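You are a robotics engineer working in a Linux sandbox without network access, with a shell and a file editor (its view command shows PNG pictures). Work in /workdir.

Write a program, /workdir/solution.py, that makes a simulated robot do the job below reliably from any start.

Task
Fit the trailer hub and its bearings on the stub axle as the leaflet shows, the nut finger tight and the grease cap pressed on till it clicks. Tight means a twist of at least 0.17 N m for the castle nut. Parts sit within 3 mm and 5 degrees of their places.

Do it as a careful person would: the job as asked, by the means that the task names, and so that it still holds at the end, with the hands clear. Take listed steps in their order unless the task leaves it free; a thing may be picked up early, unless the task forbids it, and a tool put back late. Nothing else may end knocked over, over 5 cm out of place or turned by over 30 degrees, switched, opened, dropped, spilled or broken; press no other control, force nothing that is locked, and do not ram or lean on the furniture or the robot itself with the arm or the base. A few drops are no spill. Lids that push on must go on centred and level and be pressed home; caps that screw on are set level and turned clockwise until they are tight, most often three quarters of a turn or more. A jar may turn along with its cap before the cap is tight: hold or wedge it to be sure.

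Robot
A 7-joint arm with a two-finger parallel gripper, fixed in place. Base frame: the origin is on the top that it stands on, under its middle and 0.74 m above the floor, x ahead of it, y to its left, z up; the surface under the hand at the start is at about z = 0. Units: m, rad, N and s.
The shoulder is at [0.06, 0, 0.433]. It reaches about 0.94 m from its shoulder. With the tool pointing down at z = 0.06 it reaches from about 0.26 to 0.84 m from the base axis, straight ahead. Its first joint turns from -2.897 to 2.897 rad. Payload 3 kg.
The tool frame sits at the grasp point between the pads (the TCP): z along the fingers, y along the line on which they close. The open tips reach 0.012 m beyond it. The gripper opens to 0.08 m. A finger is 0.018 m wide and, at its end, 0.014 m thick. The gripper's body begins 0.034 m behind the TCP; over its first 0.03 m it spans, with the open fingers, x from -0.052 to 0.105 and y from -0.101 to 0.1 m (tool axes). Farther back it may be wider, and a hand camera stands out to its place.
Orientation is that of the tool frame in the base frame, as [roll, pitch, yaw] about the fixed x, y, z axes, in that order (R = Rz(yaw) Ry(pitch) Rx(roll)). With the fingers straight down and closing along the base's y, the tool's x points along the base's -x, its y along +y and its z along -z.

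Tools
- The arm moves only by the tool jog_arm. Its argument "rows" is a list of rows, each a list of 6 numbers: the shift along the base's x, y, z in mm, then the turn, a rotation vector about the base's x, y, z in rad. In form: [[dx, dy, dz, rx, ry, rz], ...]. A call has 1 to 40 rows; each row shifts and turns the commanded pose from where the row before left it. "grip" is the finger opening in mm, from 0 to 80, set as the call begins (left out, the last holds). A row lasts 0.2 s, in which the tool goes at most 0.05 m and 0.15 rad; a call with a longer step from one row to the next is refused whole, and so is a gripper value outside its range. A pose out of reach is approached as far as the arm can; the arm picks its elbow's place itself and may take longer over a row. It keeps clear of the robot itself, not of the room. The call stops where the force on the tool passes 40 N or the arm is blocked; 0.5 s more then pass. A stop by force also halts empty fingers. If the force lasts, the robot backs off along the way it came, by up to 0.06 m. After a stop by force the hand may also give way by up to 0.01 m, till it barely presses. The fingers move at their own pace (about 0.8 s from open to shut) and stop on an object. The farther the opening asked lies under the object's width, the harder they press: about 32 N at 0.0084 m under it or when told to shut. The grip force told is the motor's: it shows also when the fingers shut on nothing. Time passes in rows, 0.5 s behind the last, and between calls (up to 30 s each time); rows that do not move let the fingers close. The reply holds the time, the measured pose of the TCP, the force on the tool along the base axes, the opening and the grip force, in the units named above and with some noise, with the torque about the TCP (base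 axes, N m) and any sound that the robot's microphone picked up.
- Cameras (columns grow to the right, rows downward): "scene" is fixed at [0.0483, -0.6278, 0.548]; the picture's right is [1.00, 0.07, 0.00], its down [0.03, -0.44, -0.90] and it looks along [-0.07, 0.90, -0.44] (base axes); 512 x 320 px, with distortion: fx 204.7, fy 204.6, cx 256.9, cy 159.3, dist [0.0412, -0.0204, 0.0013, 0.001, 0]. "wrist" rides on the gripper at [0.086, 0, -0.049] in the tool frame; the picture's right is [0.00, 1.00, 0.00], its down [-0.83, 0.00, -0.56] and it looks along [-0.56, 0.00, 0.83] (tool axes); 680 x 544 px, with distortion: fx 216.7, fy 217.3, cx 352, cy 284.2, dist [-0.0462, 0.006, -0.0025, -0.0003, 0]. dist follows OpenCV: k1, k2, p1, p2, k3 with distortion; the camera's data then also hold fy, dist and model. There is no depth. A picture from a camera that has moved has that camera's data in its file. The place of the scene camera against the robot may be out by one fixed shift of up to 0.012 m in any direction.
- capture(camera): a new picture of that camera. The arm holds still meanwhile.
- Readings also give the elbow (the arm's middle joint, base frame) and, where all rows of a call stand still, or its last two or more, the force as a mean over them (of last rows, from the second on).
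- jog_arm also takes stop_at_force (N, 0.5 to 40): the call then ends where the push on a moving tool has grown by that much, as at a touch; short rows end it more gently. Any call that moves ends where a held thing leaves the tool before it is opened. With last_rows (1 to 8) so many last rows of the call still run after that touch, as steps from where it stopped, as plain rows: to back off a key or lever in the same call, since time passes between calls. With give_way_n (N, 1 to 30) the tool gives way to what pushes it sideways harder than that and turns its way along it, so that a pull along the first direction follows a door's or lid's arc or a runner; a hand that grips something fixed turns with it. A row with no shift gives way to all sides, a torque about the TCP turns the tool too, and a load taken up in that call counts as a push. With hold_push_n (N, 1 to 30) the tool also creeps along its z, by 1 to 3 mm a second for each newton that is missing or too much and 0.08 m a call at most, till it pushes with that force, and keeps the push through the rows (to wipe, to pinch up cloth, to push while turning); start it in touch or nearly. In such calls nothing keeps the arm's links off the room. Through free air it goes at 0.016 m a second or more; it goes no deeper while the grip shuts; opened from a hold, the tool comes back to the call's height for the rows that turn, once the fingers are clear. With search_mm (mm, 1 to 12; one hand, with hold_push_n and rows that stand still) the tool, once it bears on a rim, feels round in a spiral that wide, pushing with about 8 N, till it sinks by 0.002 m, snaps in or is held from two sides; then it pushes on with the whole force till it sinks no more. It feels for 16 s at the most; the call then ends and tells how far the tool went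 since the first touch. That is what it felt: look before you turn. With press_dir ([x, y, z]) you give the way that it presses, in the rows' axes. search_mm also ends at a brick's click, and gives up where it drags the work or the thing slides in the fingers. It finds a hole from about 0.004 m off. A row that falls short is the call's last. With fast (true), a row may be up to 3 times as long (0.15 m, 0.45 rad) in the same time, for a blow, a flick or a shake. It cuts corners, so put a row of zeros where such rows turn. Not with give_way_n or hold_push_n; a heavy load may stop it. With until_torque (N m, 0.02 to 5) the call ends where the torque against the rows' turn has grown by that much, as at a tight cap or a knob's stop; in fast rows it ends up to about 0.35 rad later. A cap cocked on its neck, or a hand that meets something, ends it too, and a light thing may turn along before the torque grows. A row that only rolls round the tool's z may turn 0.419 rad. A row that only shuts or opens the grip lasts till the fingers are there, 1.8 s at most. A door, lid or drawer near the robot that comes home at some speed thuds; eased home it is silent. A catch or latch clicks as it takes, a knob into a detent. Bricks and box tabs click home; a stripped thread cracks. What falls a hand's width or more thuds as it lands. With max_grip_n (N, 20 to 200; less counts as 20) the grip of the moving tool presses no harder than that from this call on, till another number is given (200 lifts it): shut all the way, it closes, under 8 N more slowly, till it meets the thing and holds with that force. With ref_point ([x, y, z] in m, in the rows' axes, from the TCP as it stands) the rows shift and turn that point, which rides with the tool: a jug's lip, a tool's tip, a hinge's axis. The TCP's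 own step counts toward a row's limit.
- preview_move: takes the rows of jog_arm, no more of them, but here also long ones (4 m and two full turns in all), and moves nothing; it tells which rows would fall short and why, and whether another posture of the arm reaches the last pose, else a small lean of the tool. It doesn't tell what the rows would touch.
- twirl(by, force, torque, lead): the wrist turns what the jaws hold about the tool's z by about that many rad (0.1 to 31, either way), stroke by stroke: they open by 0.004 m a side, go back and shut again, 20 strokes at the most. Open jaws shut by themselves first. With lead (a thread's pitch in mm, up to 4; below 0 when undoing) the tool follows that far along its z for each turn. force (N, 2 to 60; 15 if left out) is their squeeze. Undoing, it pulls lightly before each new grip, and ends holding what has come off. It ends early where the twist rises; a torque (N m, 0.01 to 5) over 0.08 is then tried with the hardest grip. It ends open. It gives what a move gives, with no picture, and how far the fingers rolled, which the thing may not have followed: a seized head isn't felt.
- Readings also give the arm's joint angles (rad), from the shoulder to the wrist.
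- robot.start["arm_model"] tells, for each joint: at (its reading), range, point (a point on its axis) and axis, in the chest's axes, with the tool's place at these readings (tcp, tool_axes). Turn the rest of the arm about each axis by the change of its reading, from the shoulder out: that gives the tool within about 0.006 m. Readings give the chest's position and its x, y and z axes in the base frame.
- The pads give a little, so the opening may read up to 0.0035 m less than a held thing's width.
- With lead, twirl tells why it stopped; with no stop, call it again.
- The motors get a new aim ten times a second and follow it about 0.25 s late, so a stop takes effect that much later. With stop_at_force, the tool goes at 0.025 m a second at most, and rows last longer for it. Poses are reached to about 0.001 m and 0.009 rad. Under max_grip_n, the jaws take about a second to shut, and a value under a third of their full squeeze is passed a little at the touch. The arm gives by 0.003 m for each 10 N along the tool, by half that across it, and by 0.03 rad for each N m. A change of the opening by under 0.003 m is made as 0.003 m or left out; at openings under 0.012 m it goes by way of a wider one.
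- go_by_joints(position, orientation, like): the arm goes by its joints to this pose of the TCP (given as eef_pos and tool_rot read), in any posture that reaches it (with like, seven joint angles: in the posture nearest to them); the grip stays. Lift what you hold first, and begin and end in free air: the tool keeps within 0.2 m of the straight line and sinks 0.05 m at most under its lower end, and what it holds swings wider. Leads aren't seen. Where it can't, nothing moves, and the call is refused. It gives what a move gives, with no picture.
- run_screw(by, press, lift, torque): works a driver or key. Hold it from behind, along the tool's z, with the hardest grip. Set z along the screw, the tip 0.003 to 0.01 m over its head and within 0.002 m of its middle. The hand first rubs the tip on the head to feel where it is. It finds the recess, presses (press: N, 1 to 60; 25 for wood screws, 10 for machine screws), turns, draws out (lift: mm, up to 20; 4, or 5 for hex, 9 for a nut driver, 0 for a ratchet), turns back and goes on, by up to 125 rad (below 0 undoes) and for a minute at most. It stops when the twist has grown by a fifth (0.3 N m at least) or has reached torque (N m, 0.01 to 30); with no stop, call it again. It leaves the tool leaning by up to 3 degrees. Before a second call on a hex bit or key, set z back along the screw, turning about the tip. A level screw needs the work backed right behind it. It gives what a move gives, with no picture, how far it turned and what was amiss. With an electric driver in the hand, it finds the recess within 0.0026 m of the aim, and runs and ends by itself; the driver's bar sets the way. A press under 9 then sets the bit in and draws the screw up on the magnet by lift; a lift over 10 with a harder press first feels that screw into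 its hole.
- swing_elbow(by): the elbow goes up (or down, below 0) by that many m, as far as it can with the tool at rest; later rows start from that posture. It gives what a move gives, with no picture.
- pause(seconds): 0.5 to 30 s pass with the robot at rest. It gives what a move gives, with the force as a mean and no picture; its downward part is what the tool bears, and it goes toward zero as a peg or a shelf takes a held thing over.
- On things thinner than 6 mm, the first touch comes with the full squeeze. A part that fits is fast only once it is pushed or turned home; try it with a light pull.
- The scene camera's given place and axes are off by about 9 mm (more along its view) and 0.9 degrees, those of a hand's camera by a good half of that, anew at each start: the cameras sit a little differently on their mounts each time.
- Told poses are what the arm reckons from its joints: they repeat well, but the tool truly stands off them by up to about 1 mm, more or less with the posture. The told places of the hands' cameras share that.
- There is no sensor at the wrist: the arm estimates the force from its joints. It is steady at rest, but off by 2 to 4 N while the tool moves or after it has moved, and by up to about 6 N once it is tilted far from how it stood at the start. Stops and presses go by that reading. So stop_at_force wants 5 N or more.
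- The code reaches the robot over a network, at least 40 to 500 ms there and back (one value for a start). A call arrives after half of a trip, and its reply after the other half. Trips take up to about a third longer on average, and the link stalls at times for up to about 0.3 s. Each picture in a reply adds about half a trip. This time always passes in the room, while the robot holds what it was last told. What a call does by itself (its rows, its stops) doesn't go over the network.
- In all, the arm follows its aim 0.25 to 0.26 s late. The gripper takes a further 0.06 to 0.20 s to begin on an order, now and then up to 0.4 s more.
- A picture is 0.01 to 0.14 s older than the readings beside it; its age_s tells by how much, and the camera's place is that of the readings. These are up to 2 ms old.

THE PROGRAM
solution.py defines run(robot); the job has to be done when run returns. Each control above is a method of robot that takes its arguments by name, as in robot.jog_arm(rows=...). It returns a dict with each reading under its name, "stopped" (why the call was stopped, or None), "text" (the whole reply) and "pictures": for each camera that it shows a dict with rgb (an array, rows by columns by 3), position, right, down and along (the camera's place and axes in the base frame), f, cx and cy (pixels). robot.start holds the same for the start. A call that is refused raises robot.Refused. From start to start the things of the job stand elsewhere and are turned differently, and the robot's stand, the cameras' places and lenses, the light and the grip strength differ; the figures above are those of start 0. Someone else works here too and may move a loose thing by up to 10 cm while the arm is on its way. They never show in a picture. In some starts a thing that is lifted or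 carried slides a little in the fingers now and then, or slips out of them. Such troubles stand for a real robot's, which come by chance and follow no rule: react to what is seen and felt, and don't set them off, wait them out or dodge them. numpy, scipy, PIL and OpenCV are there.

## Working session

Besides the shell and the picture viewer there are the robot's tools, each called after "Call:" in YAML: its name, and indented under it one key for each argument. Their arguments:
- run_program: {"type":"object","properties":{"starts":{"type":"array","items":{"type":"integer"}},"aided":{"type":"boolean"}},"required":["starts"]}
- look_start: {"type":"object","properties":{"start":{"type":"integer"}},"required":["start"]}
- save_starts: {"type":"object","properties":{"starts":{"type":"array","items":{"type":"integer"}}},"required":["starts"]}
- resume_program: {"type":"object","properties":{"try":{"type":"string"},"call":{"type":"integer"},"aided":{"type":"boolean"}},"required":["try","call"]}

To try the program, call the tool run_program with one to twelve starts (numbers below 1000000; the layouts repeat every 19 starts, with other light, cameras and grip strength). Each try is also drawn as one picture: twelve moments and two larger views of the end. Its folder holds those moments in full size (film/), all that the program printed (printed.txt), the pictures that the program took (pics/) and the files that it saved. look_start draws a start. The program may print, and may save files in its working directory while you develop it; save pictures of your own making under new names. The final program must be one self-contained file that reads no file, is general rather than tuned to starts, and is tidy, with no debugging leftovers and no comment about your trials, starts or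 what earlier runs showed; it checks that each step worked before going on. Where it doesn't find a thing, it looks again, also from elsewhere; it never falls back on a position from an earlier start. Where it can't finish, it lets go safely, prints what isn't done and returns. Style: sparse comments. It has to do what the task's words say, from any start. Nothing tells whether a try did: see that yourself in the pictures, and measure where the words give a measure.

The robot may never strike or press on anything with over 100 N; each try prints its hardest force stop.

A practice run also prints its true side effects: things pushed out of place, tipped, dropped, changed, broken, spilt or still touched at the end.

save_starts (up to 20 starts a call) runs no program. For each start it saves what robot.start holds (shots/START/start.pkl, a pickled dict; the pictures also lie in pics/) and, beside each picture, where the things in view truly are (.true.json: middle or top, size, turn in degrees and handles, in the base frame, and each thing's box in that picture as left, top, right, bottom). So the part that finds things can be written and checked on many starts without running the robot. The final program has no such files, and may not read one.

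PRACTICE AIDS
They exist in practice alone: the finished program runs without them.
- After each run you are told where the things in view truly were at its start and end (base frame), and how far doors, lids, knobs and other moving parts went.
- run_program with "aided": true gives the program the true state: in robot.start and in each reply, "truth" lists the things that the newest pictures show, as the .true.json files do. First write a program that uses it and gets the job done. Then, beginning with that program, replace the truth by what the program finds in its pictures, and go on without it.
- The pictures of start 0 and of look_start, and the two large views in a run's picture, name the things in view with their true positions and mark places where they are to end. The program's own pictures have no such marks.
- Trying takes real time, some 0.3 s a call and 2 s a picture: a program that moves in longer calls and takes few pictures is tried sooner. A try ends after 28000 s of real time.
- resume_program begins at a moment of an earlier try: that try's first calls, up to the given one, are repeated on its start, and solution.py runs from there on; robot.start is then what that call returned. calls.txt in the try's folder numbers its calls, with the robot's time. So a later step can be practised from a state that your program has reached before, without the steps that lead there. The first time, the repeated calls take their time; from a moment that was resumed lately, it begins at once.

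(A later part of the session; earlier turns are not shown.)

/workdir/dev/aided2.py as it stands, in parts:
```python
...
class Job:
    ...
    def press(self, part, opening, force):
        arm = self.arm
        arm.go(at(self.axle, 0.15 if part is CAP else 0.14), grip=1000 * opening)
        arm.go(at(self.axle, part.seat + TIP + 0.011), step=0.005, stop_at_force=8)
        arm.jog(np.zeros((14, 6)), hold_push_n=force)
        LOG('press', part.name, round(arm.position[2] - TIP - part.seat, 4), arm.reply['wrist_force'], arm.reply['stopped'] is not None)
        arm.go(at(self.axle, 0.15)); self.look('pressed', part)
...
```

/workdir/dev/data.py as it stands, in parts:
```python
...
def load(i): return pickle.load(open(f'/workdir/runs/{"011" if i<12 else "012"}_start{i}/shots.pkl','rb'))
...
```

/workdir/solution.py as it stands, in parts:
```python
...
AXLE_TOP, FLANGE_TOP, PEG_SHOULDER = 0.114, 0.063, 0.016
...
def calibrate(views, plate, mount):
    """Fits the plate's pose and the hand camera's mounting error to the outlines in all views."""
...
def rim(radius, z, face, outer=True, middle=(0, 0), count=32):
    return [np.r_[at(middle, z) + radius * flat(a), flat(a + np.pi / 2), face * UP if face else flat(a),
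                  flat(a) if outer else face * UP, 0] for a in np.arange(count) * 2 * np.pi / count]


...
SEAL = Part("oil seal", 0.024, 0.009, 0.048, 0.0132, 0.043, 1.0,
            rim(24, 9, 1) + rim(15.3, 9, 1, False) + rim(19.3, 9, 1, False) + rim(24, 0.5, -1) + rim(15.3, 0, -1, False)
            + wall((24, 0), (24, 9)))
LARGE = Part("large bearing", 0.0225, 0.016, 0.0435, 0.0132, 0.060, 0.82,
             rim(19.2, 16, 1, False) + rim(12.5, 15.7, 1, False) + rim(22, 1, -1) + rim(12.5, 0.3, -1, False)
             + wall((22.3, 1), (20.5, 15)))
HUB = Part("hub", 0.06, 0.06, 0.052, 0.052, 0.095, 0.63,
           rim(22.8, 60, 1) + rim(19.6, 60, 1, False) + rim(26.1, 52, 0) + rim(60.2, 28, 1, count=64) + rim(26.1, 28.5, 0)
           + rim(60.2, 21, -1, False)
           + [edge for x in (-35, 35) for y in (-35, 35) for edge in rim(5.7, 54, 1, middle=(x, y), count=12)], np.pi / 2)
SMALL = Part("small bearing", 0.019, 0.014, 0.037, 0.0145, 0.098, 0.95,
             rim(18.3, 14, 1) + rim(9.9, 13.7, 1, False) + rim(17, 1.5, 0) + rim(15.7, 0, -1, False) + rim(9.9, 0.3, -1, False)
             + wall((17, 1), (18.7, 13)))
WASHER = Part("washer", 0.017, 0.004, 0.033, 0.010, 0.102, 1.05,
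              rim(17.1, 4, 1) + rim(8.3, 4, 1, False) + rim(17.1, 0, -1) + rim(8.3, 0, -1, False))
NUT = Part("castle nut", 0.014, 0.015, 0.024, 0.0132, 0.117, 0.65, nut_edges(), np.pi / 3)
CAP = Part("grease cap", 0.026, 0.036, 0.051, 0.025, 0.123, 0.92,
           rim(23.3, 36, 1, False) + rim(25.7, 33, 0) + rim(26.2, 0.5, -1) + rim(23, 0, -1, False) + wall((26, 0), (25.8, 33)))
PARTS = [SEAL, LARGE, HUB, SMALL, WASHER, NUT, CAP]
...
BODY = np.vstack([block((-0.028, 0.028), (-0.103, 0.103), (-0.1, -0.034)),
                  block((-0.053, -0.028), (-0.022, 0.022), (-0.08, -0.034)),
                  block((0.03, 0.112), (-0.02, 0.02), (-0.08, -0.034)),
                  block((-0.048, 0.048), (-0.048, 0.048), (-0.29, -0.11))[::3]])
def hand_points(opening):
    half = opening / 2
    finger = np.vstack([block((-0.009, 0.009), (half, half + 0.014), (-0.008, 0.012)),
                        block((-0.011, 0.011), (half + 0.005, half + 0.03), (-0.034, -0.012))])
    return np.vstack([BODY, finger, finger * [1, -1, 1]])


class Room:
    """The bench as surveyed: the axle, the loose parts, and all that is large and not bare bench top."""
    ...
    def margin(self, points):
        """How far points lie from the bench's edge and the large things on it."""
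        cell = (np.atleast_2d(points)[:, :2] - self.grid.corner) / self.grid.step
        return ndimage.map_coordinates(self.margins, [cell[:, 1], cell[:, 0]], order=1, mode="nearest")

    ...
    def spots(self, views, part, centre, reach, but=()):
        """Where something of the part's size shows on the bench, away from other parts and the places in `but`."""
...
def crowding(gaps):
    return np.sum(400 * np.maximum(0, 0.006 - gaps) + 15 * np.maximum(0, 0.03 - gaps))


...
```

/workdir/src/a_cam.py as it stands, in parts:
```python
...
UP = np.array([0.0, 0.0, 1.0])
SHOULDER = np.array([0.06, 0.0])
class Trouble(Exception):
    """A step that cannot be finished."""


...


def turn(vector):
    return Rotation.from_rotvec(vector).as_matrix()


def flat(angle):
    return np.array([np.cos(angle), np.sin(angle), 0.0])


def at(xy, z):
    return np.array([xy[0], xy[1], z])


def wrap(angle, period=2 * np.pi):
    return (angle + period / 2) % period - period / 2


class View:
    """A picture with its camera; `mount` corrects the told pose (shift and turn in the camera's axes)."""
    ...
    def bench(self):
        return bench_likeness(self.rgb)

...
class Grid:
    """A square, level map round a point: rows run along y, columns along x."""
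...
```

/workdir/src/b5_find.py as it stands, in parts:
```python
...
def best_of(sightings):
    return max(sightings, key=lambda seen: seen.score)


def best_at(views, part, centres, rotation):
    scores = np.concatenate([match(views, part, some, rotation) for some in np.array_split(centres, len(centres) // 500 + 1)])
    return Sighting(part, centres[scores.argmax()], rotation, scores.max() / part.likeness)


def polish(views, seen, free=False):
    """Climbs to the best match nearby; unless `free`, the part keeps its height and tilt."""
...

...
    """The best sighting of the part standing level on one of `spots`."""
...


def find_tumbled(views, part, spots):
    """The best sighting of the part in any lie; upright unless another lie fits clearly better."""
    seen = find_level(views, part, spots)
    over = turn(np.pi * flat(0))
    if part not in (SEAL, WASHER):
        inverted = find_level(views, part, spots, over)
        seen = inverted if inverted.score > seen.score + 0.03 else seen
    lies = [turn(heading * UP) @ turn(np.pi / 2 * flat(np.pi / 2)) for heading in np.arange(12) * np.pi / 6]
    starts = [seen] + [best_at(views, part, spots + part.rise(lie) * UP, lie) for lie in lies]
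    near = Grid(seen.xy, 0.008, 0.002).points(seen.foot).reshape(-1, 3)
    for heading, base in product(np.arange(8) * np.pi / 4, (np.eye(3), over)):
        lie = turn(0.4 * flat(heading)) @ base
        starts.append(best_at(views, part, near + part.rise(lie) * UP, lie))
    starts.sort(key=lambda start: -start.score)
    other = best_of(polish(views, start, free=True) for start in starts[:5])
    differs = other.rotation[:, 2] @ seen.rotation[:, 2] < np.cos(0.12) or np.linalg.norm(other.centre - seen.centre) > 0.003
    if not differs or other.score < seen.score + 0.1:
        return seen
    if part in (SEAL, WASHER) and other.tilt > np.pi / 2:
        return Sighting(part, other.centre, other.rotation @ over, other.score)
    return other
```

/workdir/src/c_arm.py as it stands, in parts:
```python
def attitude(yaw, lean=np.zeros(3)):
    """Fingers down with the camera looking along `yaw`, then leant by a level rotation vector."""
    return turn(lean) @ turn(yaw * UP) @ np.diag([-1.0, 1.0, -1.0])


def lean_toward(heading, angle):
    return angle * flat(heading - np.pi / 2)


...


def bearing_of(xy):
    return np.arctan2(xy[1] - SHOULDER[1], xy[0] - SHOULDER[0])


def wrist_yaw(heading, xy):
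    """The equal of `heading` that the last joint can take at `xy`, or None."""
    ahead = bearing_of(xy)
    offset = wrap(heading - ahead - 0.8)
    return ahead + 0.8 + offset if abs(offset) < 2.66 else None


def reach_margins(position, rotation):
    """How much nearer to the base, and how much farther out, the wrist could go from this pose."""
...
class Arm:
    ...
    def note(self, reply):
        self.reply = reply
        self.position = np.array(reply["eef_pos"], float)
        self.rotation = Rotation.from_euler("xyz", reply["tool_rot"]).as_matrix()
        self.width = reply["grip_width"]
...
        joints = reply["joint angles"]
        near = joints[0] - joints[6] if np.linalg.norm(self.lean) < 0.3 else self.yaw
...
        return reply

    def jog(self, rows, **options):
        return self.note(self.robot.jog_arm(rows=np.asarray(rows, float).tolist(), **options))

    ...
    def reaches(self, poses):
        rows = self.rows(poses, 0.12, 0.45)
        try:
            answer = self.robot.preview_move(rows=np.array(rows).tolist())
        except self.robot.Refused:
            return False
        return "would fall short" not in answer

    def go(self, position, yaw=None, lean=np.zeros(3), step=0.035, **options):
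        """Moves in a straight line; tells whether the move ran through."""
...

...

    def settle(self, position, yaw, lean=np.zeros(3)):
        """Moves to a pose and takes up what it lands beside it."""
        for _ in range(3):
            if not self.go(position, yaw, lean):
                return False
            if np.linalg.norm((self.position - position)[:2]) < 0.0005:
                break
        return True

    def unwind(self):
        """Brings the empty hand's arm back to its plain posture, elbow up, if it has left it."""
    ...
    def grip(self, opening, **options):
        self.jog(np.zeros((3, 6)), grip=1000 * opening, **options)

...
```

```bash
cd /workdir && python - <<'EOF'
p='/workdir/src/b5_find.py'
s=open(p).read()
old=s[s.index('def spins(part):'):s.index('def find_tumbled')]
new='''def find_level(views, part, spots, lie=np.eye(3)):
    """The best sighting of the part standing level on one of `spots`."""
    centres = spots + part.rise(lie) * UP
    spins = [lie @ turn(angle * UP) for angle in np.arange(24) * part.period / 24] if part.period else [lie]
    seen = best_of(best_at(views, part, centres, spin) for spin in spins[::6 if part is NUT else 24])
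    near = Grid(seen.xy, 0.001, 0.001).points(seen.centre[2]).reshape(-1, 3)
    return polish(views, best_of(best_at(views, part, near, spin) for spin in spins))


'''
s=s.replace(old,new)
open(p,'w').write(s)

p='/workdir/src/c_arm.py'
s=open(p).read()
s=s.replace('''def lean_toward(heading, angle):
    return angle * flat(heading - np.pi / 2)
''','''def lean_toward(heading, angle):
    return angle * flat(heading - np.pi / 2)


def heading_and_lean(rotation):
    """The inverse of `attitude`."""
    axis = np.cross(-UP, rotation[:, 2])
    lean = axis / max(np.linalg.norm(axis), 1e-9) * np.arccos(np.clip(-rotation[2, 2], -1, 1))
    level = turn(-lean) @ rotation
    return np.arctan2(-level[1, 0], -level[0, 0]), lean
''')
old=s[s.index("        axis = np.cross(-UP, self.rotation[:, 2])"):s.index("    def jog(self")]
new='''        heading, self.lean = heading_and_lean(self.rotation)
        joints = reply["joint angles"]
        near = joints[0] - joints[6] if np.linalg.norm(self.lean) < 0.3 else self.yaw
        self.yaw = near + wrap(heading - near)
        return reply

'''
s=s.replace(old,new).replace("        self.sounds = []\n","")
s=s.replace('''    def settle(self''','''    def creep(self, position, yaw, lean, force=8):
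        """Moves slowly enough to meet a hard thing softly; tells whether it got there untouched."""
        return self.go(position, yaw, lean, step=0.0008, stop_at_force=force)

    def settle(self''')
open(p,'w').write(s)
EOF
cat > src/e_job.py <<'EOF'


CRUISE, HIGH = 0.155, 0.285
TIP, TIP_CORNER = np.array([0.0, 0.0, 0.012]), np.array([-0.009, 0.0, 0.012])
LEVEL = np.zeros(3)
FOUND = 0.68
CAMERA_LOW, CAMERA_UP = np.radians(20), np.radians(-80)
# Finger opening with which each part is pressed home, and the pushes to try.
PRESSES = {SEAL: (0.033, (30, 35)), LARGE: (0.027, (30, 35)), HUB: (0.034, (15, 30)), SMALL: (0.022, (30, 35)),
           WASHER: (0.021, (10, 20)), NUT: (0.014, (8,)), CAP: (0.020, (30, 35))}


class Pose:
    def __init__(self, position, yaw, lean=LEVEL):
        self.position, self.yaw, self.lean = position, yaw, lean
        self.rotation = attitude(yaw, lean)

    def __iter__(self):
        return iter((self.position, self.yaw, self.lean))

    def raised(self, z):
        return Pose(at(self.position, z), self.yaw, self.lean)

    def points(self, opening):
        return self.position + hand_points(opening) @ self.rotation.T

    def within_reach(self):
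        return min(reach_margins(self.position, self.rotation)) > 0


class Grasp:
    """A hold on a part; `pitch` is the hand's lean at which the part hangs upright."""

    def __init__(self, seen, pose, pitch):
        self.part, self.pose, self.pitch = seen.part, pose, pitch
        self.offset = (seen.centre - pose.position) @ pose.rotation
        self.width = None

    def holding_at(self, centre, yaw, pitch):
        lean = lean_toward(yaw, pitch)
        return Pose(centre - attitude(yaw, lean) @ self.offset, yaw, lean)


class Job:
    def __init__(self, robot):
        self.robot, self.arm = robot, Arm(robot)
        self.room = self.grasp = None
        self.waiting = list(PARTS)
        self.tumbled = set()
        self.last_place = {}
        self.failed_holds = []

    # Moving about

    def first_reachable(self, options, path):
        """Of options given as (cost, pose, ...), the cheapest whose path the arm can follow."""
        for option in sorted(options, key=lambda option: option[0])[:25]:
            if self.arm.reaches([tuple(pose) for pose in path(option[1])]):
                return option[1:]
        raise Trouble("no pose within the arm's reach")

    def axle_yaw(self, yaw):
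        ahead = bearing_of(self.room.axle)
        return np.clip(yaw, ahead - 1.6, ahead + 3.2)

    def rise(self, z=CRUISE):
        arm = self.arm
        if arm.position[2] < z - 0.002:
            self.move(Pose(at(arm.position, z), arm.yaw, arm.lean))

    def move(self, pose, **options):
        """A move through free air, taken up again if it is halted."""
        for _ in range(3):
            if self.arm.go(*pose, step=0.025 if self.grasp else 0.035, **options) or self.dropped():
                return
        raise Trouble("the arm's way is blocked")

    def travel(self, pose, **options):
        """Goes to a pose at cruising height or over it, turning the hand over the axle where there is room."""
        arm, z = self.arm, max(pose.position[2], CRUISE)
        self.rise(z)
        near = np.linalg.norm((pose.position - arm.position)[:2]) < 0.03 and abs(pose.yaw - arm.yaw) < 0.3
        if not near:
            for yaw in (self.axle_yaw(arm.yaw), self.axle_yaw(pose.yaw)):
                if np.linalg.norm(arm.position[:2] - self.room.axle) > 0.02 or abs(yaw - arm.yaw) > 0.1:
                    self.move(Pose(at(self.room.axle, z), yaw))
        self.move(pose.raised(z), **options)

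    # Looking

    def sweep(self, xy, z):
        """Four pictures all round, from as near to `xy` as the hand has room to turn."""
        ends = [at(xy + share * (self.room.axle - xy), z) for share in np.linspace(0, 1, 21)]
        place = next((end for end in ends if Pose(end, 0).within_reach() and (z >= HIGH or self.room.margin(end)[0] > 0.1)), ends[-1])
        yaws = self.turns_at(place)
        self.travel(Pose(place, yaws[0]), grip=80)
        return self.views_round(place, yaws)

    def turns_at(self, place):
        yaws = bearing_of(place) + np.array([-1.5, 0, 1.5, 3.0])
        return yaws if self.arm.yaw < yaws.mean() else yaws[::-1]

    def views_round(self, place, yaws):
        views = []
        for yaw in yaws:
            self.move(Pose(place, yaw))
            views.append(self.arm.look())
        return views

    def find_axle(self):
        arm = self.arm
        views = [View(self.robot.start["pictures"][camera]) for camera in ("wrist", "scene")]
        self.rise(0.35)
        for bearing in (0.0, 0.7, -0.7, 1.4, -1.4, None):
            for rough in (plate for plate in map(find_plate, views) if plate is not None):
                place = at(rough, HIGH) + 0.06 * flat(bearing_of(rough))
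                self.move(Pose(at(place, 0.35), bearing_of(place) - 1.5), grip=80)
                views = self.views_round(place, self.turns_at(place))
                for plate in (plate for plate in map(find_plate, views) if plate is not None):
                    plate, mount, miss = calibrate(views, plate, np.zeros(6))
                    if miss < 0.8:
                        arm.mount = mount
                        return plate, views
                self.rise(0.35)
            if bearing is not None:
                place = at(SHOULDER, 0.38) + 0.42 * flat(bearing)
                self.move(Pose(place, bearing))
                views = self.views_round(place, bearing + np.array([0, 1.5, -1.5]))
        raise Trouble("the stub axle was not found")

    def survey(self):
        plate, views = self.find_axle()
        self.room = Room(plate, views)
        plate, self.arm.mount, _ = calibrate(views + self.sweep(plate[:2], CRUISE), plate, self.arm.mount)
        self.room = room = Room(plate, views)
        for part in (HUB, WASHER, SEAL, CAP, LARGE, SMALL, NUT):
            seen = find_level(views, part, room.spots(views, part, room.axle, 0.44))
            self.last_place[part] = seen.xy
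            if seen.score > 0.5:
                self.remember(seen)

    def remember(self, seen):
        room, part = self.room, seen.part
        room.parts[part], self.last_place[part] = seen, seen.xy
        if part is HUB:
            room.free(seen.xy, 0.1)
        if part is WASHER and abs(seen.foot - PEG_SHOULDER) < 0.002:
            room.stand = seen.xy

    def lose(self, part, xy=None):
        """Forgets where a part lies; with `xy`, it fell there and may lie any way up."""
        self.room.parts.pop(part, None)
        if xy is not None:
            self.last_place[part] = xy[:2]
            self.tumbled.add(part)

    def search(self, part):
        """Looks closely round the part's last place, then at the likeliest places on the whole bench."""
        room, place, empty = self.room, self.last_place[part], []
        for attempt in range(7):
            find = find_tumbled if part in self.tumbled or attempt else find_level
            views = self.sweep(place, CRUISE)
            seen = find(views, part, room.spots(views, part, place, 0.04 if attempt else 0.125))
            if seen.score > FOUND:
                if seen.tilt > 0.1:
                    self.tumbled.add(part)
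                return self.remember(seen)
            empty += [(place, 0.03)] * bool(attempt)
            views = self.sweep(room.axle + 0.12 * flat(2.1 * attempt)[:2] * bool(attempt), HIGH)
            place = find_tumbled(views, part, room.spots(views, part, room.axle, 0.5, empty)).xy
        raise Trouble(f"the {part.name} was not found")

    def confirm(self, views, seen):
        """The sighting made exact in new pictures, or None if the part is not there."""
        part = seen.part
        if seen.tilt > 0.1 or part in self.tumbled:
            near = Grid(seen.xy, 0.006, 0.001).points(seen.centre[2]).reshape(-1, 3)
            seen = polish(views, best_at(views, part, near, seen.rotation))
        else:
            seen = find_level(views, part, Grid(seen.xy, 0.012, 0.002).points(seen.foot).reshape(-1, 3))
        newest = best_at(views[-1:], part, Grid(seen.xy, 0.001, 0.001).points(seen.centre[2]).reshape(-1, 3), seen.rotation)
        if newest.score < 0.8 * FOUND:
            return self.lose(part)
        self.remember(seen)
        return seen

    # Taking and laying down

    def plan_grasp(self, seen):
        part, options = seen.part, []
        by_shape = part is HUB or (part is NUT and seen.tilt < 0.5)
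        headings = np.arange(0, 6.28, part.period) + (part is NUT) * np.pi / 2 if by_shape else np.radians(np.arange(0, 360, 10))
        lowest = seen.foot + (-0.002 if part is WASHER and abs(seen.foot - PEG_SHOULDER) < 0.002 else 0.0012)
        hand = hand_points(part.width + 0.014)
        for heading, pitch in product(headings, np.radians(np.arange(-220, 131, 10))):
            rotation = seen.rotation @ attitude(heading, lean_toward(heading, pitch))
            if rotation[2, 2] > -0.7 or abs(rotation[2, 1]) > (0.5 if by_shape else 0.1):
                continue
            heading, lean = heading_and_lean(rotation)
            yaw = wrist_yaw(heading, seen.xy)
            if yaw is None:
                continue
            points = hand @ rotation.T
            position = seen.centre - (part.grasp - part.height / 2) * rotation[:, 2]
            position[2] = max(position[2], lowest - points[len(BODY):, 2].min())
            pose = Pose(position, yaw, lean)
            if not pose.within_reach() or position[2] + points[:len(BODY), 2].min() < 0.001:
                continue
            gaps = self.room.gaps(position + points, but=part)
            cost = crowding(gaps) + 0.08 * abs(yaw - self.arm.yaw) + 10 * min(abs(pitch), 0.6)
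            cost += 10 * max(0, pitch - CAMERA_LOW, CAMERA_UP - pitch) * (abs(pitch) > 0.6) + 2 * np.linalg.norm(lean)
            cost += sum(3 for other, failed in self.failed_holds if other is part and np.trace(failed.T @ rotation) > 2.8)
            options.append((cost, pose, pitch, gaps.min()))
        pose, pitch, gap = self.first_reachable(options, lambda pose: [pose.raised(CRUISE), pose])
        return Grasp(seen, pose, pitch), gap

    def pick(self, part):
        """One try at taking the part; on success `self.grasp` is set."""
        arm = self.arm
        self.rise()
        arm.unwind()
        if part not in self.room.parts:
            self.search(part)
        seen, views = self.room.parts[part], []
        for close in (False, True):
            grasp, gap = self.plan_grasp(seen)
            self.travel(grasp.pose.raised(CRUISE), grip=1000 * (part.width + 0.014))
            if close:
                above = grasp.pose.raised(seen.top + 0.03)
                arm.go(*above) if gap > 0.001 else arm.creep(*above)
            views.append(arm.look())
            seen = self.confirm(views, seen)
            if seen is None:
                return
        grasp = self.adjusted(grasp, seen)
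        arm.settle(*grasp.pose.raised(arm.position[2]))
        arm.creep(*grasp.pose)
        if arm.position[2] < grasp.pose.position[2] + 0.004:
            grasp.offset = (seen.centre - arm.position) @ arm.rotation
            arm.grip(0.041 if part is SEAL else 0, max_grip_n=20)
            grasp.width = arm.width
            if arm.reply["gripper_force"] > 2 and (part is SEAL or -0.003 < arm.width - part.width < 0.003 + 0.003 * (seen.tilt > 0.5)):
                self.grasp = grasp
                self.room.parts.pop(part)
                self.tumbled.discard(part)
                return
            arm.grip(part.width + 0.014)
        self.failed_holds.append((part, grasp.pose.rotation))
        self.lose(part, seen.xy)

    def adjusted(self, grasp, seen):
        """The same hold, on the part as last seen."""
        yaw, lean = grasp.pose.yaw, grasp.pose.lean
        if seen.part.period and seen.tilt < 0.1:
            spin = np.arctan2(seen.rotation[1, 0], seen.rotation[0, 0]) + (seen.part is NUT) * np.pi / 2
            change = wrap(spin - yaw, seen.part.period)
            yaw, lean = yaw + change, turn(change * UP) @ lean
        return Grasp(seen, Pose(seen.centre - attitude(yaw, lean) @ grasp.offset, yaw, lean), grasp.pitch)

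    def dropped(self):
        """Whether the part in the hand has just been lost."""
        arm, grasp = self.arm, self.grasp
        if grasp is None:
            return False
        arm.jog(np.zeros((2, 6)))
        if arm.reply["gripper_force"] > 2 and arm.width > grasp.width - 0.006:
            return False
        raise Dropped

    def lay_down(self):
        """Lays the held part on a free spot, as near to upright as the hand can turn it."""
        arm, room, grasp, part = self.arm, self.room, self.grasp, self.grasp.part
        pitch = np.clip(grasp.pitch, max(CAMERA_UP, min(-0.8, grasp.pitch + 0.55)), CAMERA_LOW)
        rise = part.rise(turn((pitch - grasp.pitch) * flat(np.pi / 2)))
        patch = Grid([0, 0], part.radius + 0.02, 0.01).points(0.0).reshape(-1, 3)
        options = []
        for spot in Grid(room.axle, 0.32, 0.04).points(0.0).reshape(-1, 3):
            free = min(room.gaps(spot + patch).min(), room.margin(spot)[0] - 0.09)
            if free < 0 or min(reach_margins(at(spot, 0.013), attitude(0))) < 0.02:
                continue
            for yaw in bearing_of(spot) + np.arange(-1.6, 3.3, 0.4):
                pose = grasp.holding_at(spot + rise * UP, yaw, pitch)
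                pose.position[2] += max(0, 0.001 - pose.points(part.width + 0.014)[:, 2].min())
                if pose.within_reach() and pose.raised(CRUISE).within_reach():
                    cost = crowding(room.gaps(pose.points(part.width + 0.014))) - 20 * min(free, 0.05)
                    options.append((cost + np.linalg.norm((spot - arm.position)[:2]) + 0.05 * abs(yaw - arm.yaw), pose, spot))
        pose, spot = self.first_reachable(options, lambda pose: [Pose(at(pose.position, CRUISE), pose.yaw), pose.raised(CRUISE), pose])
        self.travel(pose.raised(CRUISE))
        self.move(pose.raised(pose.position[2] + 0.015))
        arm.creep(*pose, force=6)
        self.release()
        self.lose(part, spot)
        self.rise()

    def release(self):
        self.arm.grip(self.grasp.part.width + 0.014)
        self.grasp = None

    # At the axle

    def over_axle(self, foot, yaw, shift=LEVEL):
        part = self.grasp.part
        return self.grasp.holding_at(at(self.room.axle, foot + part.height / 2) + shift, yaw, self.grasp.pitch)

    def thread_on(self):
        """Carries the held part over the axle and lowers it until it bears; returns the height of its top."""
        arm, part = self.arm, self.grasp.part
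        start, end = AXLE_TOP + (0.014 if part is CAP else 0.008), part.seat - part.height - 0.012
        yaws = sorted(self.axle_yaw(arm.yaw + np.arange(-5, 5, 0.2)), key=lambda yaw: abs(yaw - arm.yaw))
        yaw = next((yaw for yaw in yaws if self.over_axle(start, yaw).within_reach()), yaws[0])
        above = self.over_axle(start, yaw)
        self.rise(above.position[2] + 0.008)
        self.move(above.raised(above.position[2] + 0.008))
        tries = []
        for along, across in ((0, 0), (1.3, 0), (-1.3, 0), (0, 1.3), (0, -1.3), (2.6, 0), (-2.6, 0), (4, 0), (-4, 0), (None, None)):
            shift = min(tries, key=lambda tried: tried[0])[1] if along is None else (along * flat(yaw) + across * flat(yaw + np.pi / 2)) / 1000
            self.rise(above.position[2])
            arm.settle(*self.over_axle(start, yaw, shift))
            self.dropped()
            low = self.over_axle(end, yaw, shift)
            arm.creep(*low.raised(max(low.position[2], 0.081)))
            foot = start + arm.position[2] - above.position[2]
            tries.append((foot + 0.0005 * bool(tries), shift))
            if foot < (0.092 if part is CAP else AXLE_TOP - 0.0015):
                break
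        return foot + part.height

    def run_nut_down(self):
        arm = self.arm
        arm.grip(0, max_grip_n=200)
        self.grasp = None
        for _ in range(5):
            if arm.note(self.robot.twirl(by=31, force=15, torque=0.25, lead=1.5))["stopped"]:
                break
        arm.note(self.robot.twirl(by=0.4, force=15, torque=0.35, lead=1.5))
        arm.grip(NUT.width + 0.014)

    def pressing_pose(self, part, opening):
        """The fingertips on both sides of the seated part's top; leant over for parts too low for the palm to clear the axle."""
        top = at(self.room.axle, part.seat)
        if part.seat > 0.07:
            return Pose(top + TIP, self.axle_yaw(self.arm.yaw))
        options = []
        for yaw in bearing_of(top) + np.radians(np.arange(-100, 191, 10)):
            lean = lean_toward(yaw, np.radians(-55))
            pose = Pose(top - attitude(yaw, lean) @ TIP_CORNER, yaw, lean)
            toward_robot = np.cos(yaw - bearing_of(top))
            if toward_robot > -0.45 and pose.within_reach() and pose.raised(CRUISE).within_reach():
                options.append((crowding(self.room.gaps(pose.points(opening), axle=False)) - 0.3 * toward_robot, pose))
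        return self.first_reachable(options, lambda pose: [Pose(at(top, CRUISE), pose.yaw), pose.raised(CRUISE), pose])[0]

    def press_home(self, part, top):
        """Presses on the part from above `top`; returns how far over its seat the fingers end."""
        arm = self.arm
        opening, forces = PRESSES[part]
        self.rise(max(CRUISE, top + 0.025))
        pose = self.pressing_pose(part, opening)
        seat = pose.position[2]
        cruise = max(CRUISE, arm.position[2])
        self.move(Pose(at(self.room.axle, cruise), pose.yaw), grip=1000 * opening)
        arm.settle(*pose.raised(cruise))
        arm.settle(*pose.raised(min(cruise, seat + max(top - part.seat, 0) + 0.01)))
        if not arm.creep(*pose.raised(seat - 0.007)):
            for force in forces:
                touch = arm.position[2]
                arm.go(*pose.raised(touch + 0.002))
                arm.creep(*pose.raised(touch - 0.028), force=force)
                if arm.position[2] < seat + 0.0015:
                    break
        proud = arm.position[2] - seat
        self.rise(cruise)
        self.move(Pose(at(self.room.axle, cruise), pose.yaw))
        return proud

    def fit(self, part):
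        arm = self.arm
        for _ in range(14):
            self.pick(part)
            if self.grasp is None:
                continue
            try:
                if abs(self.grasp.pitch) > (0.02 if part is NUT else 0.6):
                    self.lay_down()
                    continue
                top = self.thread_on()
                self.run_nut_down() if part is NUT else self.release()
            except Dropped:
                self.release()
                if np.linalg.norm(arm.position[:2] - self.room.axle) > part.radius + 0.015:
                    self.lose(part, arm.position)
                    continue
                top = AXLE_TOP + part.height
                if part is NUT:
                    top = NUT.seat + 0.012
            proud = self.press_home(part, top)
            for _ in range(2 * (part is NUT)):
                if proud > 0.0015:
                    self.move(Pose(at(self.room.axle, CRUISE), arm.yaw), grip=1000 * (NUT.width + 0.014))
                    arm.creep(at(self.room.axle, NUT.seat + proud - NUT.height + NUT.grasp), arm.yaw, LEVEL)
                    self.run_nut_down()
                    proud = self.press_home(part, top)
            if proud > 0.0022:
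                raise Trouble(f"the {part.name} stays {1000 * proud:.0f} mm above its seat")
            if proud > -0.0017:
                return
            self.lose(part, self.room.axle)
        raise Trouble(f"the {part.name} could not be brought to the axle")

    def let_go(self):
        """Leaves the hand empty and clear of the work."""
        try:
            if self.grasp:
                self.lay_down()
        except (Trouble, Dropped, self.robot.Refused):
            self.release()
        self.arm.go(at(self.arm.position, max(self.arm.position[2], HIGH)), None, self.arm.lean)

    def run(self):
        try:
            self.survey()
            while self.waiting:
                self.fit(self.waiting[0])
                self.room.hub_fitted |= self.waiting.pop(0) is HUB
            print("Done: the hub is fitted, the nut is tight and the cap is on.")
        except (Trouble, self.robot.Refused) as trouble:
            print(f"Stopped: {trouble}. Not fitted: {', '.join(part.name for part in self.waiting)}.")
        self.let_go()


def run(robot):
    Job(robot).run()
EOF
python - <<'EOF'
p='/workdir/src/a_cam.py'
s=open(p).read()
s=s.replace('''    """A step that cannot be finished."""
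''','''    """A step that cannot be finished."""


class Dropped(Exception):
    """The held part has left the fingers."""
''')
open(p,'w').write(s)
EOF
cat > dev/spy.py <<'EOF'


# ---- development logging (not part of the final program)
import pickle, time, traceback
SHOTS = []
TRUE = {}
TNAME = dict(zip(PARTS, ['hub oil seal','large taper bearing','trailer hub','small taper bearing','thrust washer','castle nut','grease cap']))
def LOG(*a): print(*a, file=open('log.txt', 'a'))
_note = Arm.note
def note(self, r):
    _note(self, r)
    self.calls = getattr(self, 'calls', -1) + 1
    if r['stopped'] and 'as much as was ask' not in r['stopped'] and 'twist' not in r['stopped']: LOG('  !', r['t'], r['stopped'][:110], self.position.round(3), self.width)
    if r.get('heard'): LOG('  ~', r['t'], r['heard'])
    if 'out of reach' in r['text']: LOG('  short', r['t'], self.position.round(3), np.round(r['joint angles'], 2))
    if 'fingers rolled' in r: LOG('  twirl', r['stopped'] and r['stopped'][:30], r['fingers rolled'], round(self.position[2], 4))
    return r
Arm.note = note
def look(self):
    import sys
    r = self.robot.capture(camera='wrist'); p = dict(r['pictures']['wrist'])
    p.update(tag=sys._getframe(1).f_code.co_name, part=JOB.waiting and TNAME[JOB.waiting[0]], p=self.position, R=self.rotation, truth=r.get('truth'), width=self.width, mount=self.mount, plate=JOB.room and JOB.room.plate, t=self.reply['t'])
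    p['rgb'] = np.array(p['rgb']); SHOTS.append(p)
    for t in r.get('truth') or []: TRUE[t['name']] = t
    return View(r['pictures']['wrist'], self.mount)
Arm.look = look
def show(s):
    if s is None: return 'None'
    t = TRUE.get(TNAME[s.part])
    return '%s sc %.2f tilt %.0f at %s' % (s.part.name, s.score, np.degrees(s.tilt), s.centre.round(3).tolist()) + (' err %s true tilt %s' % (((s.centre - t['centre']) * 1000).round(1).tolist(), t['tilt']) if t else '')
def spy(name, after):
    f = getattr(Job, name)
    def g(self, *a, **k):
        r = f(self, *a, **k); text = after(self, r, *a)
        if text: LOG('%.0f' % self.arm.reply['t'], name, text)
        return r
    setattr(Job, name, g)
spy('survey', lambda j, r: '%s %s ' % (j.room.plate.round(4), (j.arm.mount * 1000).round(1)) + ''.join('\n    ' + show(s) for s in j.room.parts.values()))
spy('search', lambda j, r, part: show(j.room.parts.get(part)))
spy('confirm', lambda j, r, views, seen: show(r) if r is None or len(views) > 1 else None)
spy('plan_grasp', lambda j, r, seen: 'gap %.3f yaw %.2f pitch %.2f lean %.2f' % (r[1], r[0].pose.yaw - bearing_of(seen.xy), r[0].pitch, np.linalg.norm(r[0].pose.lean)) if r[1] < 0.004 or abs(r[0].pitch) > 0.01 else None)
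spy('pick', lambda j, r, part: '%s width %s force %s offset %s' % (part.name, j.arm.width, j.arm.reply['gripper_force'], (j.grasp.offset * 1000).round(1)) if j.grasp else 'FAILED ' + part.name)
spy('lay_down', lambda j, r: str(j.last_place[j.waiting[0]].round(3)) + ' lean %.2f' % np.linalg.norm(j.arm.lean))
spy('thread_on', lambda j, r: 'foot %.4f force %s' % (r - j.grasp.part.height, j.arm.reply['wrist_force']))
spy('press_home', lambda j, r, part, top: '%s proud %.1f' % (part.name, r * 1000))
spy('sweep', lambda j, r, xy, z: '%s %.2f' % (j.arm.position.round(3), z))
_ft = find_tumbled
def find_tumbled(views, part, spots):
    t0 = time.time(); r = _ft(views, part, spots); LOG('   tumbled', len(spots), '%.0fs' % (time.time() - t0), show(r)); return r
_creep = Arm.creep
def creep(self, *a, **k):
    import sys
    r = _creep(self, *a, **k); who = sys._getframe(1).f_code.co_name
    if (who in ('pick', 'lay_down') and not r) or who == 'thread_on' and self.position[2] > 0.1: LOG('   creep', who, r, ((self.position - a[0]) * 1000).round(1), round(self.position[2], 4), self.reply['wrist_force'])
    return r
Arm.creep = creep
def run(robot):
    global JOB
    JOB = Job(robot)
    try: main(JOB)
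    except Exception: LOG(traceback.format_exc()); raise
    finally: pickle.dump(SHOTS, open('shots.pkl', 'wb'))
def main(job): job.run()
EOF
cat src/*.py dev/spy.py > solution.py && python -c "import solution" && sed -i 's/^E={}/E={}/' dev/t_find.py && python dev/t_find.py | grep -E "hub  |nut"; du -sh runs; df -h /workdir | tail -1
```

```text
trailer hub          hover n15 score 1.17/1.33 ex -0.5..1.8 ey -0.7..0.9 ez 0.2 ang 1 rival margin 0.30/0.54 inv 0.34/0.53
trailer hub          close n15 score 1.12/1.26 ex -0.7..1.6 ey -0.9..1.3 ez 0.2 ang 2 rival margin 1.12/1.26 inv 0.39/0.65
trailer hub          both  n15 score 1.16/1.25 ex -0.5..1.7 ey -0.9..1.2 ez 0.2 ang 2 rival margin 0.48/0.75 inv 0.41/0.66
castle nut           hover n14 score 0.91/1.06 ex -0.9..1.2 ey -2.5..0.9 ez 0.7 ang 8 rival margin 0.33/0.46 inv -0.44/-0.27
castle nut           close n14 score 0.67/1.09 ex -1.4..4.8 ey -2.3..0.7 ez 1.3 ang 11 rival margin 0.67/1.09 inv -0.52/0.05
castle nut           both  n14 score 0.84/1.06 ex -1.4..1.0 ey -2.4..0.7 ez 0.6 ang 1 rival margin 0.48/0.64 inv -0.19/0.06
2.1G	runs
/dev/vda        252G  3.5G   78G   5% /
```

Call:
run_program:
  starts: [53]
  aided: true

```text
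start 53: the program ran to its end; ended at 138 s after 53 calls; force stops 0; side effects: none; picture: runs/023_start53/film.png
truly, at the start (base frame, m): hub oil seal middle [0.437, -0.207, 0.005], turned 104.0 degrees; large taper bearing middle [0.524, -0.199, 0.008], turned -119.0 degrees; trailer hub middle [0.058, -0.304, 0.03], turned -165.0 degrees; small taper bearing middle [0.617, -0.276, 0.007], turned 176.0 degrees; thrust washer middle [0.498, -0.3, 0.018], turned 180.0 degrees; castle nut middle [0.452, -0.339, 0.008], turned 105.0 degrees; grease cap middle [0.36, -0.379, 0.018], turned -103.0 degrees
truly, at the end (base frame, m): hub oil seal middle [0.301, -0.236, 0.043], turned 78.0 degrees; large taper bearing middle [0.524, -0.199, 0.008], turned -119.0 degrees; trailer hub middle [0.058, -0.304, 0.03], turned -165.0 degrees; small taper bearing middle [0.617, -0.276, 0.007], turned 176.0 degrees; thrust washer middle [0.498, -0.3, 0.018], turned 180.0 degrees; castle nut middle [0.452, -0.339, 0.008], turned 105.0 degrees; grease cap middle [0.36, -0.379, 0.018], turned -103.0 degrees; hub leaflet middle [0.319, -0.577, 0.133], turned 179.0 degrees
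Stopped: the oil seal stays 5 mm above its seat. Not fitted: oil seal, large bearing, hub, small bearing, washer, castle nut, grease cap.
```

```bash
cd /workdir && cat runs/023_start53/log.txt; tail -14 runs/023_start53/calls.txt
```

```text
34 sweep [ 0.298 -0.234  0.155] 0.15
34 survey [ 0.2994 -0.2342  1.5675] [-1.7 -1.8  6.8  4.   2.7  3. ] 
    hub sc 1.20 tilt 0 at [0.057, -0.302, 0.03] err [-0.6, 1.8, 0.0] true tilt 0
    washer sc 1.08 tilt 0 at [0.497, -0.3, 0.018] err [-0.6, 0.1, 0.0] true tilt 0
    oil seal sc 0.93 tilt 0 at [0.437, -0.207, 0.004] err [-0.1, 0.3, -0.5] true tilt 0
    grease cap sc 1.03 tilt 0 at [0.359, -0.379, 0.018] err [-1.3, 0.3, 0.0] true tilt 0
    large bearing sc 1.11 tilt 0 at [0.523, -0.199, 0.008] err [-0.8, 0.1, 0.0] true tilt 0
    small bearing sc 0.91 tilt 0 at [0.616, -0.276, 0.007] err [-1.3, -0.2, 0.0] true tilt 0
    castle nut sc 1.05 tilt 0 at [0.451, -0.339, 0.008] err [-0.8, 0.3, -0.5] true tilt 0
72 confirm oil seal sc 1.02 tilt 0 at [0.436, -0.207, 0.004] err [-0.6, 0.3, -0.5] true tilt 0
83 pick oil seal width 0.0413 force 2.3 offset [-0.5 -0.2  8.1]
136 press_home oil seal proud 5.3
40 93.2 s preview_move
41 95.0 s jog_arm
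42 97.5 s jog_arm
43 98.7 s jog_arm
44 107.4 s jog_arm
45 116.1 s jog_arm
46 122.5 s jog_arm
47 123.9 s jog_arm
48 127.3 s jog_arm
49 128.5 s jog_arm
50 132.3 s jog_arm
51 133.8 s jog_arm
52 136.3 s jog_arm
53 138.1 s jog_arm
```

View /workdir/runs/023_start53/film.png

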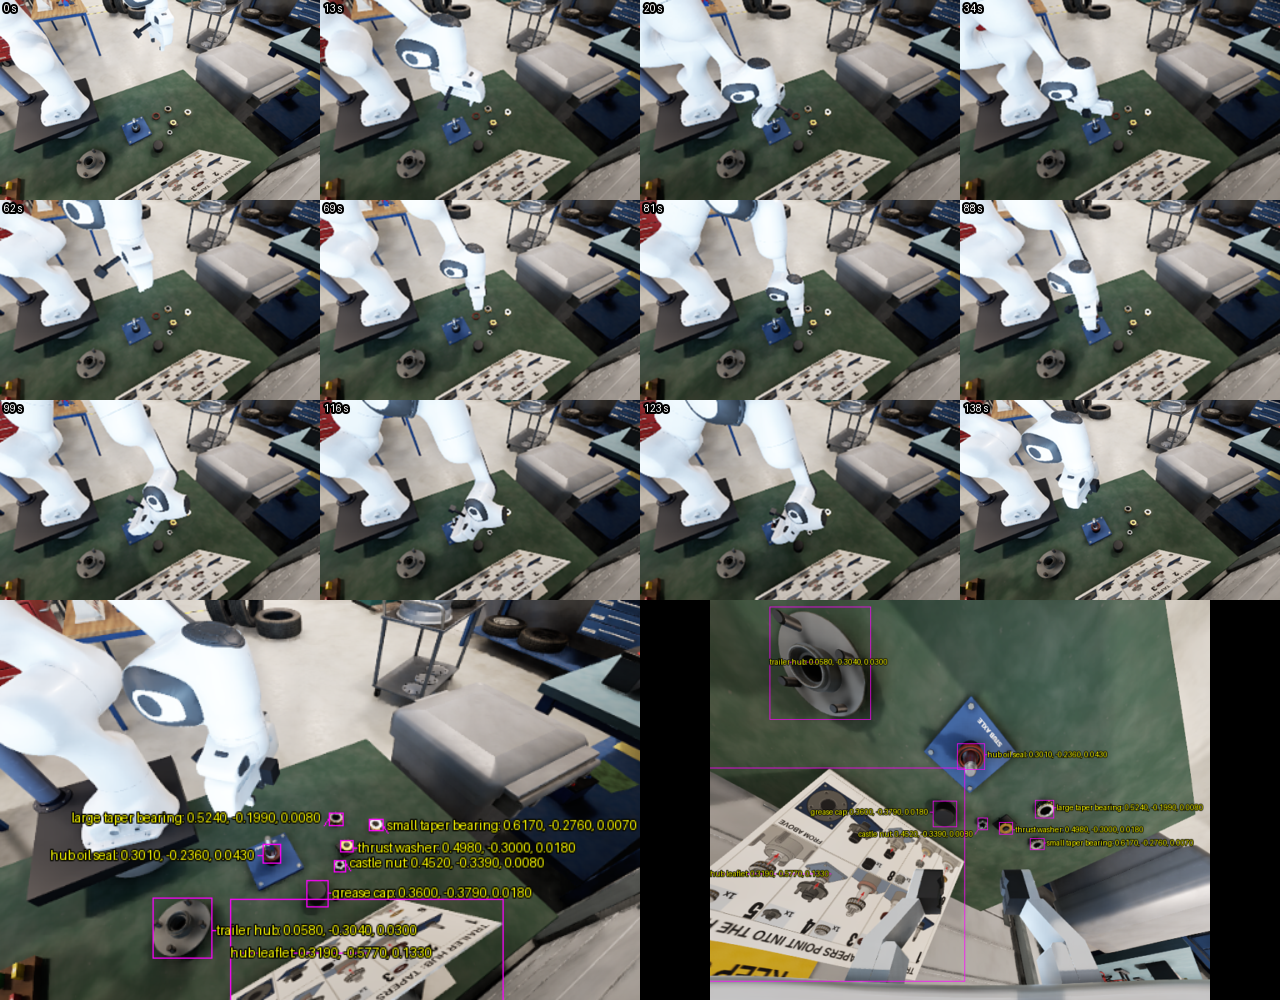

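```bash
cd /workdir && cat > dev/e11.py <<'EOF'

def run(robot):
    arm = Arm(robot)
    def seal():
        r = robot.capture(camera='wrist')
        return [(t['centre'], t['foot_top_z'], t['tilt']) for t in r['truth'] if 'seal' in t['name']]
    def state(tag): print(tag, (arm.position + arm.rotation @ TIP_CORNER).round(4), arm.reply['wrist_force'], arm.reply['torque'], arm.width, seal())
    state('start'); print(np.round(arm.reply['joint angles'], 2), arm.lean, arm.yaw)
    for k in range(8):
        arm.jog([[0, 0, -0.7, 0, 0, 0]] * 3 + [[0] * 6] * 3); state(k)
        if arm.reply['wrist_force'][2] > 33: break
    robot.capture(camera='scene')
EOF
cat src/*.py dev/e11.py > solution.py
```

```text
(no output)
```

Call:
resume_program:
  try: "023_start53"
  call: 46
  aided: true

```text
start 53: the program ran to its end; ended at 132 s after 10 calls; force stops 0; side effects: wh seal is still touched; picture: runs/024_start53/film.png
truly, at the start (base frame, m): hub oil seal middle [0.437, -0.207, 0.005], turned 104.0 degrees; large taper bearing middle [0.524, -0.199, 0.008], turned -119.0 degrees; trailer hub middle [0.058, -0.304, 0.03], turned -165.0 degrees; small taper bearing middle [0.617, -0.276, 0.007], turned 176.0 degrees; thrust washer middle [0.498, -0.3, 0.018], turned 180.0 degrees; castle nut middle [0.452, -0.339, 0.008], turned 105.0 degrees; grease cap middle [0.36, -0.379, 0.018], turned -103.0 degrees
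truly, at the end (base frame, m): hub oil seal middle [0.301, -0.236, 0.043], turned 78.0 degrees; trailer hub middle [0.058, -0.304, 0.03], turned -165.0 degrees; small taper bearing middle [0.617, -0.276, 0.007], turned 176.0 degrees; castle nut middle [0.452, -0.339, 0.008], turned 105.0 degrees; grease cap middle [0.36, -0.379, 0.018], turned -103.0 degrees; hub leaflet middle [0.319, -0.577, 0.133], turned 179.0 degrees
start [ 0.2993 -0.2348  0.0489] [-0.4, 2.0, 3.0] [-0.32, -0.26, 0.0] 0.0335 [([0.301, -0.236, 0.044], [0.031, 0.056], 14)]
[-0.59  0.78 -0.17  2.1   0.13  1.24 -0.1 ] [ 0.68240299  0.68515401 -0.        ] -0.7795291803764215
0 [ 0.2993 -0.2348  0.0487] [-1.4, 3.4, 9.9] [-0.27, -0.22, 0.03] 0.0335 [([0.301, -0.236, 0.044], [0.031, 0.056], 14)]
1 [ 0.2993 -0.2347  0.0486] [-2.8, 4.4, 18.0] [-0.2, -0.2, -0.02] 0.0335 [([0.301, -0.236, 0.043], [0.031, 0.056], 14)]
2 [ 0.2993 -0.2347  0.0486] [-4.0, 5.7, 25.8] [-0.16, -0.16, 0.01] 0.0335 [([0.301, -0.236, 0.043], [0.031, 0.056], 14)]
3 [ 0.2992 -0.2348  0.0486] [-5.0, 6.7, 33.3] [-0.12, -0.11, 0.0] 0.0335 [([0.301, -0.236, 0.043], [0.031, 0.056], 14)]
```

```bash
cd /workdir && python - <<'EOF'
p='/workdir/src/e_job.py'
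s=open(p).read()
s=s.replace('''# Finger opening with which each part is pressed home, and the pushes to try.
PRESSES = {SEAL: (0.033, (30, 35)), LARGE: (0.027, (30, 35)), HUB: (0.034, (15, 30)), SMALL: (0.022, (30, 35)),
           WASHER: (0.021, (10, 20)), NUT: (0.014, (8,)), CAP: (0.020, (30, 35))}
''','''# The finger opening and the force with which each part is pressed home.
PRESSES = {SEAL: (0.033, 30), LARGE: (0.027, 30), HUB: (0.034, 20), SMALL: (0.022, 30),
           WASHER: (0.021, 12), NUT: (0.014, 8), CAP: (0.020, 30)}
''')
old=s[s.index("    def press_home"):s.index("    def fit(self")]
new='''    def press(self, pose, start, force):
        """Feels down from `start` above the pose and presses on what it meets; returns how far above the pose that is."""
        arm, seat = self.arm, pose.position[2]
        self.rise(seat + start)
        arm.settle(*pose.raised(seat + start))
        if not arm.creep(*pose.raised(seat - 0.007)):
            touch = arm.position[2]
            arm.go(*pose.raised(touch + 0.002))
            arm.creep(*pose.raised(touch - 0.028), force=force)
        return arm.position[2] - seat

    def press_home(self, part, top):
        """Presses the part down from `top`; returns how far above its seat it stays."""
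        opening, force = PRESSES[part]
        self.rise(max(CRUISE, top + 0.025))
        cruise = self.arm.position[2]
        pose = self.pressing_pose(part, opening)
        self.move(Pose(at(self.room.axle, cruise), pose.yaw), grip=1000 * opening)
        self.arm.settle(*pose.raised(cruise))
        proud = self.press(pose, max(top - part.seat, 0) + 0.01, force)
        for _ in range(2):
            if proud < 0.0013 or part is NUT:
                break
            # A cocked part is levelled by pressing near its rim.
            for side in (1, -1):
                self.press(Pose(pose.position + side * 0.42 * min(part.radius, 0.024) * flat(pose.yaw), pose.yaw, pose.lean), proud + 0.01, force)
            proud = self.press(pose, proud + 0.01, force + 5)
        self.rise(cruise)
        self.move(Pose(at(self.room.axle, cruise), pose.yaw))
        return proud

'''
s=s.replace(old,new)
s=s.replace('arm.reply["gripper_force"] > 2 and','arm.reply["gripper_force"] > 0.7 and')
open(p,'w').write(s)
p='/workdir/dev/spy.py'
s=open(p).read()
s=s.replace("    return r\nArm.note = note","    if 'JOB' in globals() and JOB.grasp and JOB.grasp.part is SEAL: GF.append(r['gripper_force'])\n    return r\nGF = []\nArm.note = note")
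s=s.replace("spy('sweep'","spy('press', lambda j, r, *a: '%.1f' % (r * 1000) if r > 0.0013 else None)\nspy('fit', lambda j, r, part: str(GF) if part is SEAL else None)\nspy('sweep'")
open(p,'w').write(s)
EOF
cat > dev/e12.py <<'EOF'

def main(job):
    import pickle
    S = pickle.load(open('/workdir/runs/023_start53/shots.pkl', 'rb'))
    job.arm.mount = S[-1]['mount']; job.room = Room(S[-1]['plate'], [View(s, job.arm.mount) for s in S[:4]])
    job.arm.yaw = -0.78
    job.rise(); job.move(Pose(at(job.room.axle, CRUISE), -0.78))
    job.press_home(SEAL, 0.056); job.arm.look(); print(open('log.txt').read(), TRUE[TNAME[SEAL]])
EOF
cat src/*.py dev/spy.py dev/e12.py > solution.py
```

```text
(no output)
```

Call:
resume_program:
  try: "023_start53"
  call: 46
  aided: true

```text
start 53: the program ran to its end; ended at 187 s after 30 calls; force stops 0; side effects: none; picture: runs/025_start53/film.png
truly, at the start (base frame, m): hub oil seal middle [0.437, -0.207, 0.005], turned 104.0 degrees; large taper bearing middle [0.524, -0.199, 0.008], turned -119.0 degrees; trailer hub middle [0.058, -0.304, 0.03], turned -165.0 degrees; small taper bearing middle [0.617, -0.276, 0.007], turned 176.0 degrees; thrust washer middle [0.498, -0.3, 0.018], turned 180.0 degrees; castle nut middle [0.452, -0.339, 0.008], turned 105.0 degrees; grease cap middle [0.36, -0.379, 0.018], turned -103.0 degrees
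truly, at the end (base frame, m): hub oil seal middle [0.3, -0.235, 0.039], turned 79.0 degrees; large taper bearing middle [0.524, -0.199, 0.008], turned -119.0 degrees; trailer hub middle [0.058, -0.304, 0.03], turned -165.0 degrees; small taper bearing middle [0.617, -0.276, 0.007], turned 176.0 degrees; thrust washer middle [0.498, -0.3, 0.018], turned 180.0 degrees; castle nut middle [0.452, -0.339, 0.008], turned 105.0 degrees; grease cap middle [0.36, -0.379, 0.018], turned -103.0 degrees; hub leaflet middle [0.319, -0.577, 0.133], turned 179.0 degrees
145 press 5.6
156 press 2.9
186 press_home oil seal proud 0.0
 {'name': 'hub oil seal', 'centre': [0.3, -0.235, 0.039], 'size': [0.048, 0.048, 0.009], 'yaw': 79.0, 'tilt': 0, 'foot_top_z': [0.034, 0.043]}
```

```bash
cd /workdir && cat src/*.py dev/spy.py > solution.py
```

```text
(no output)
```

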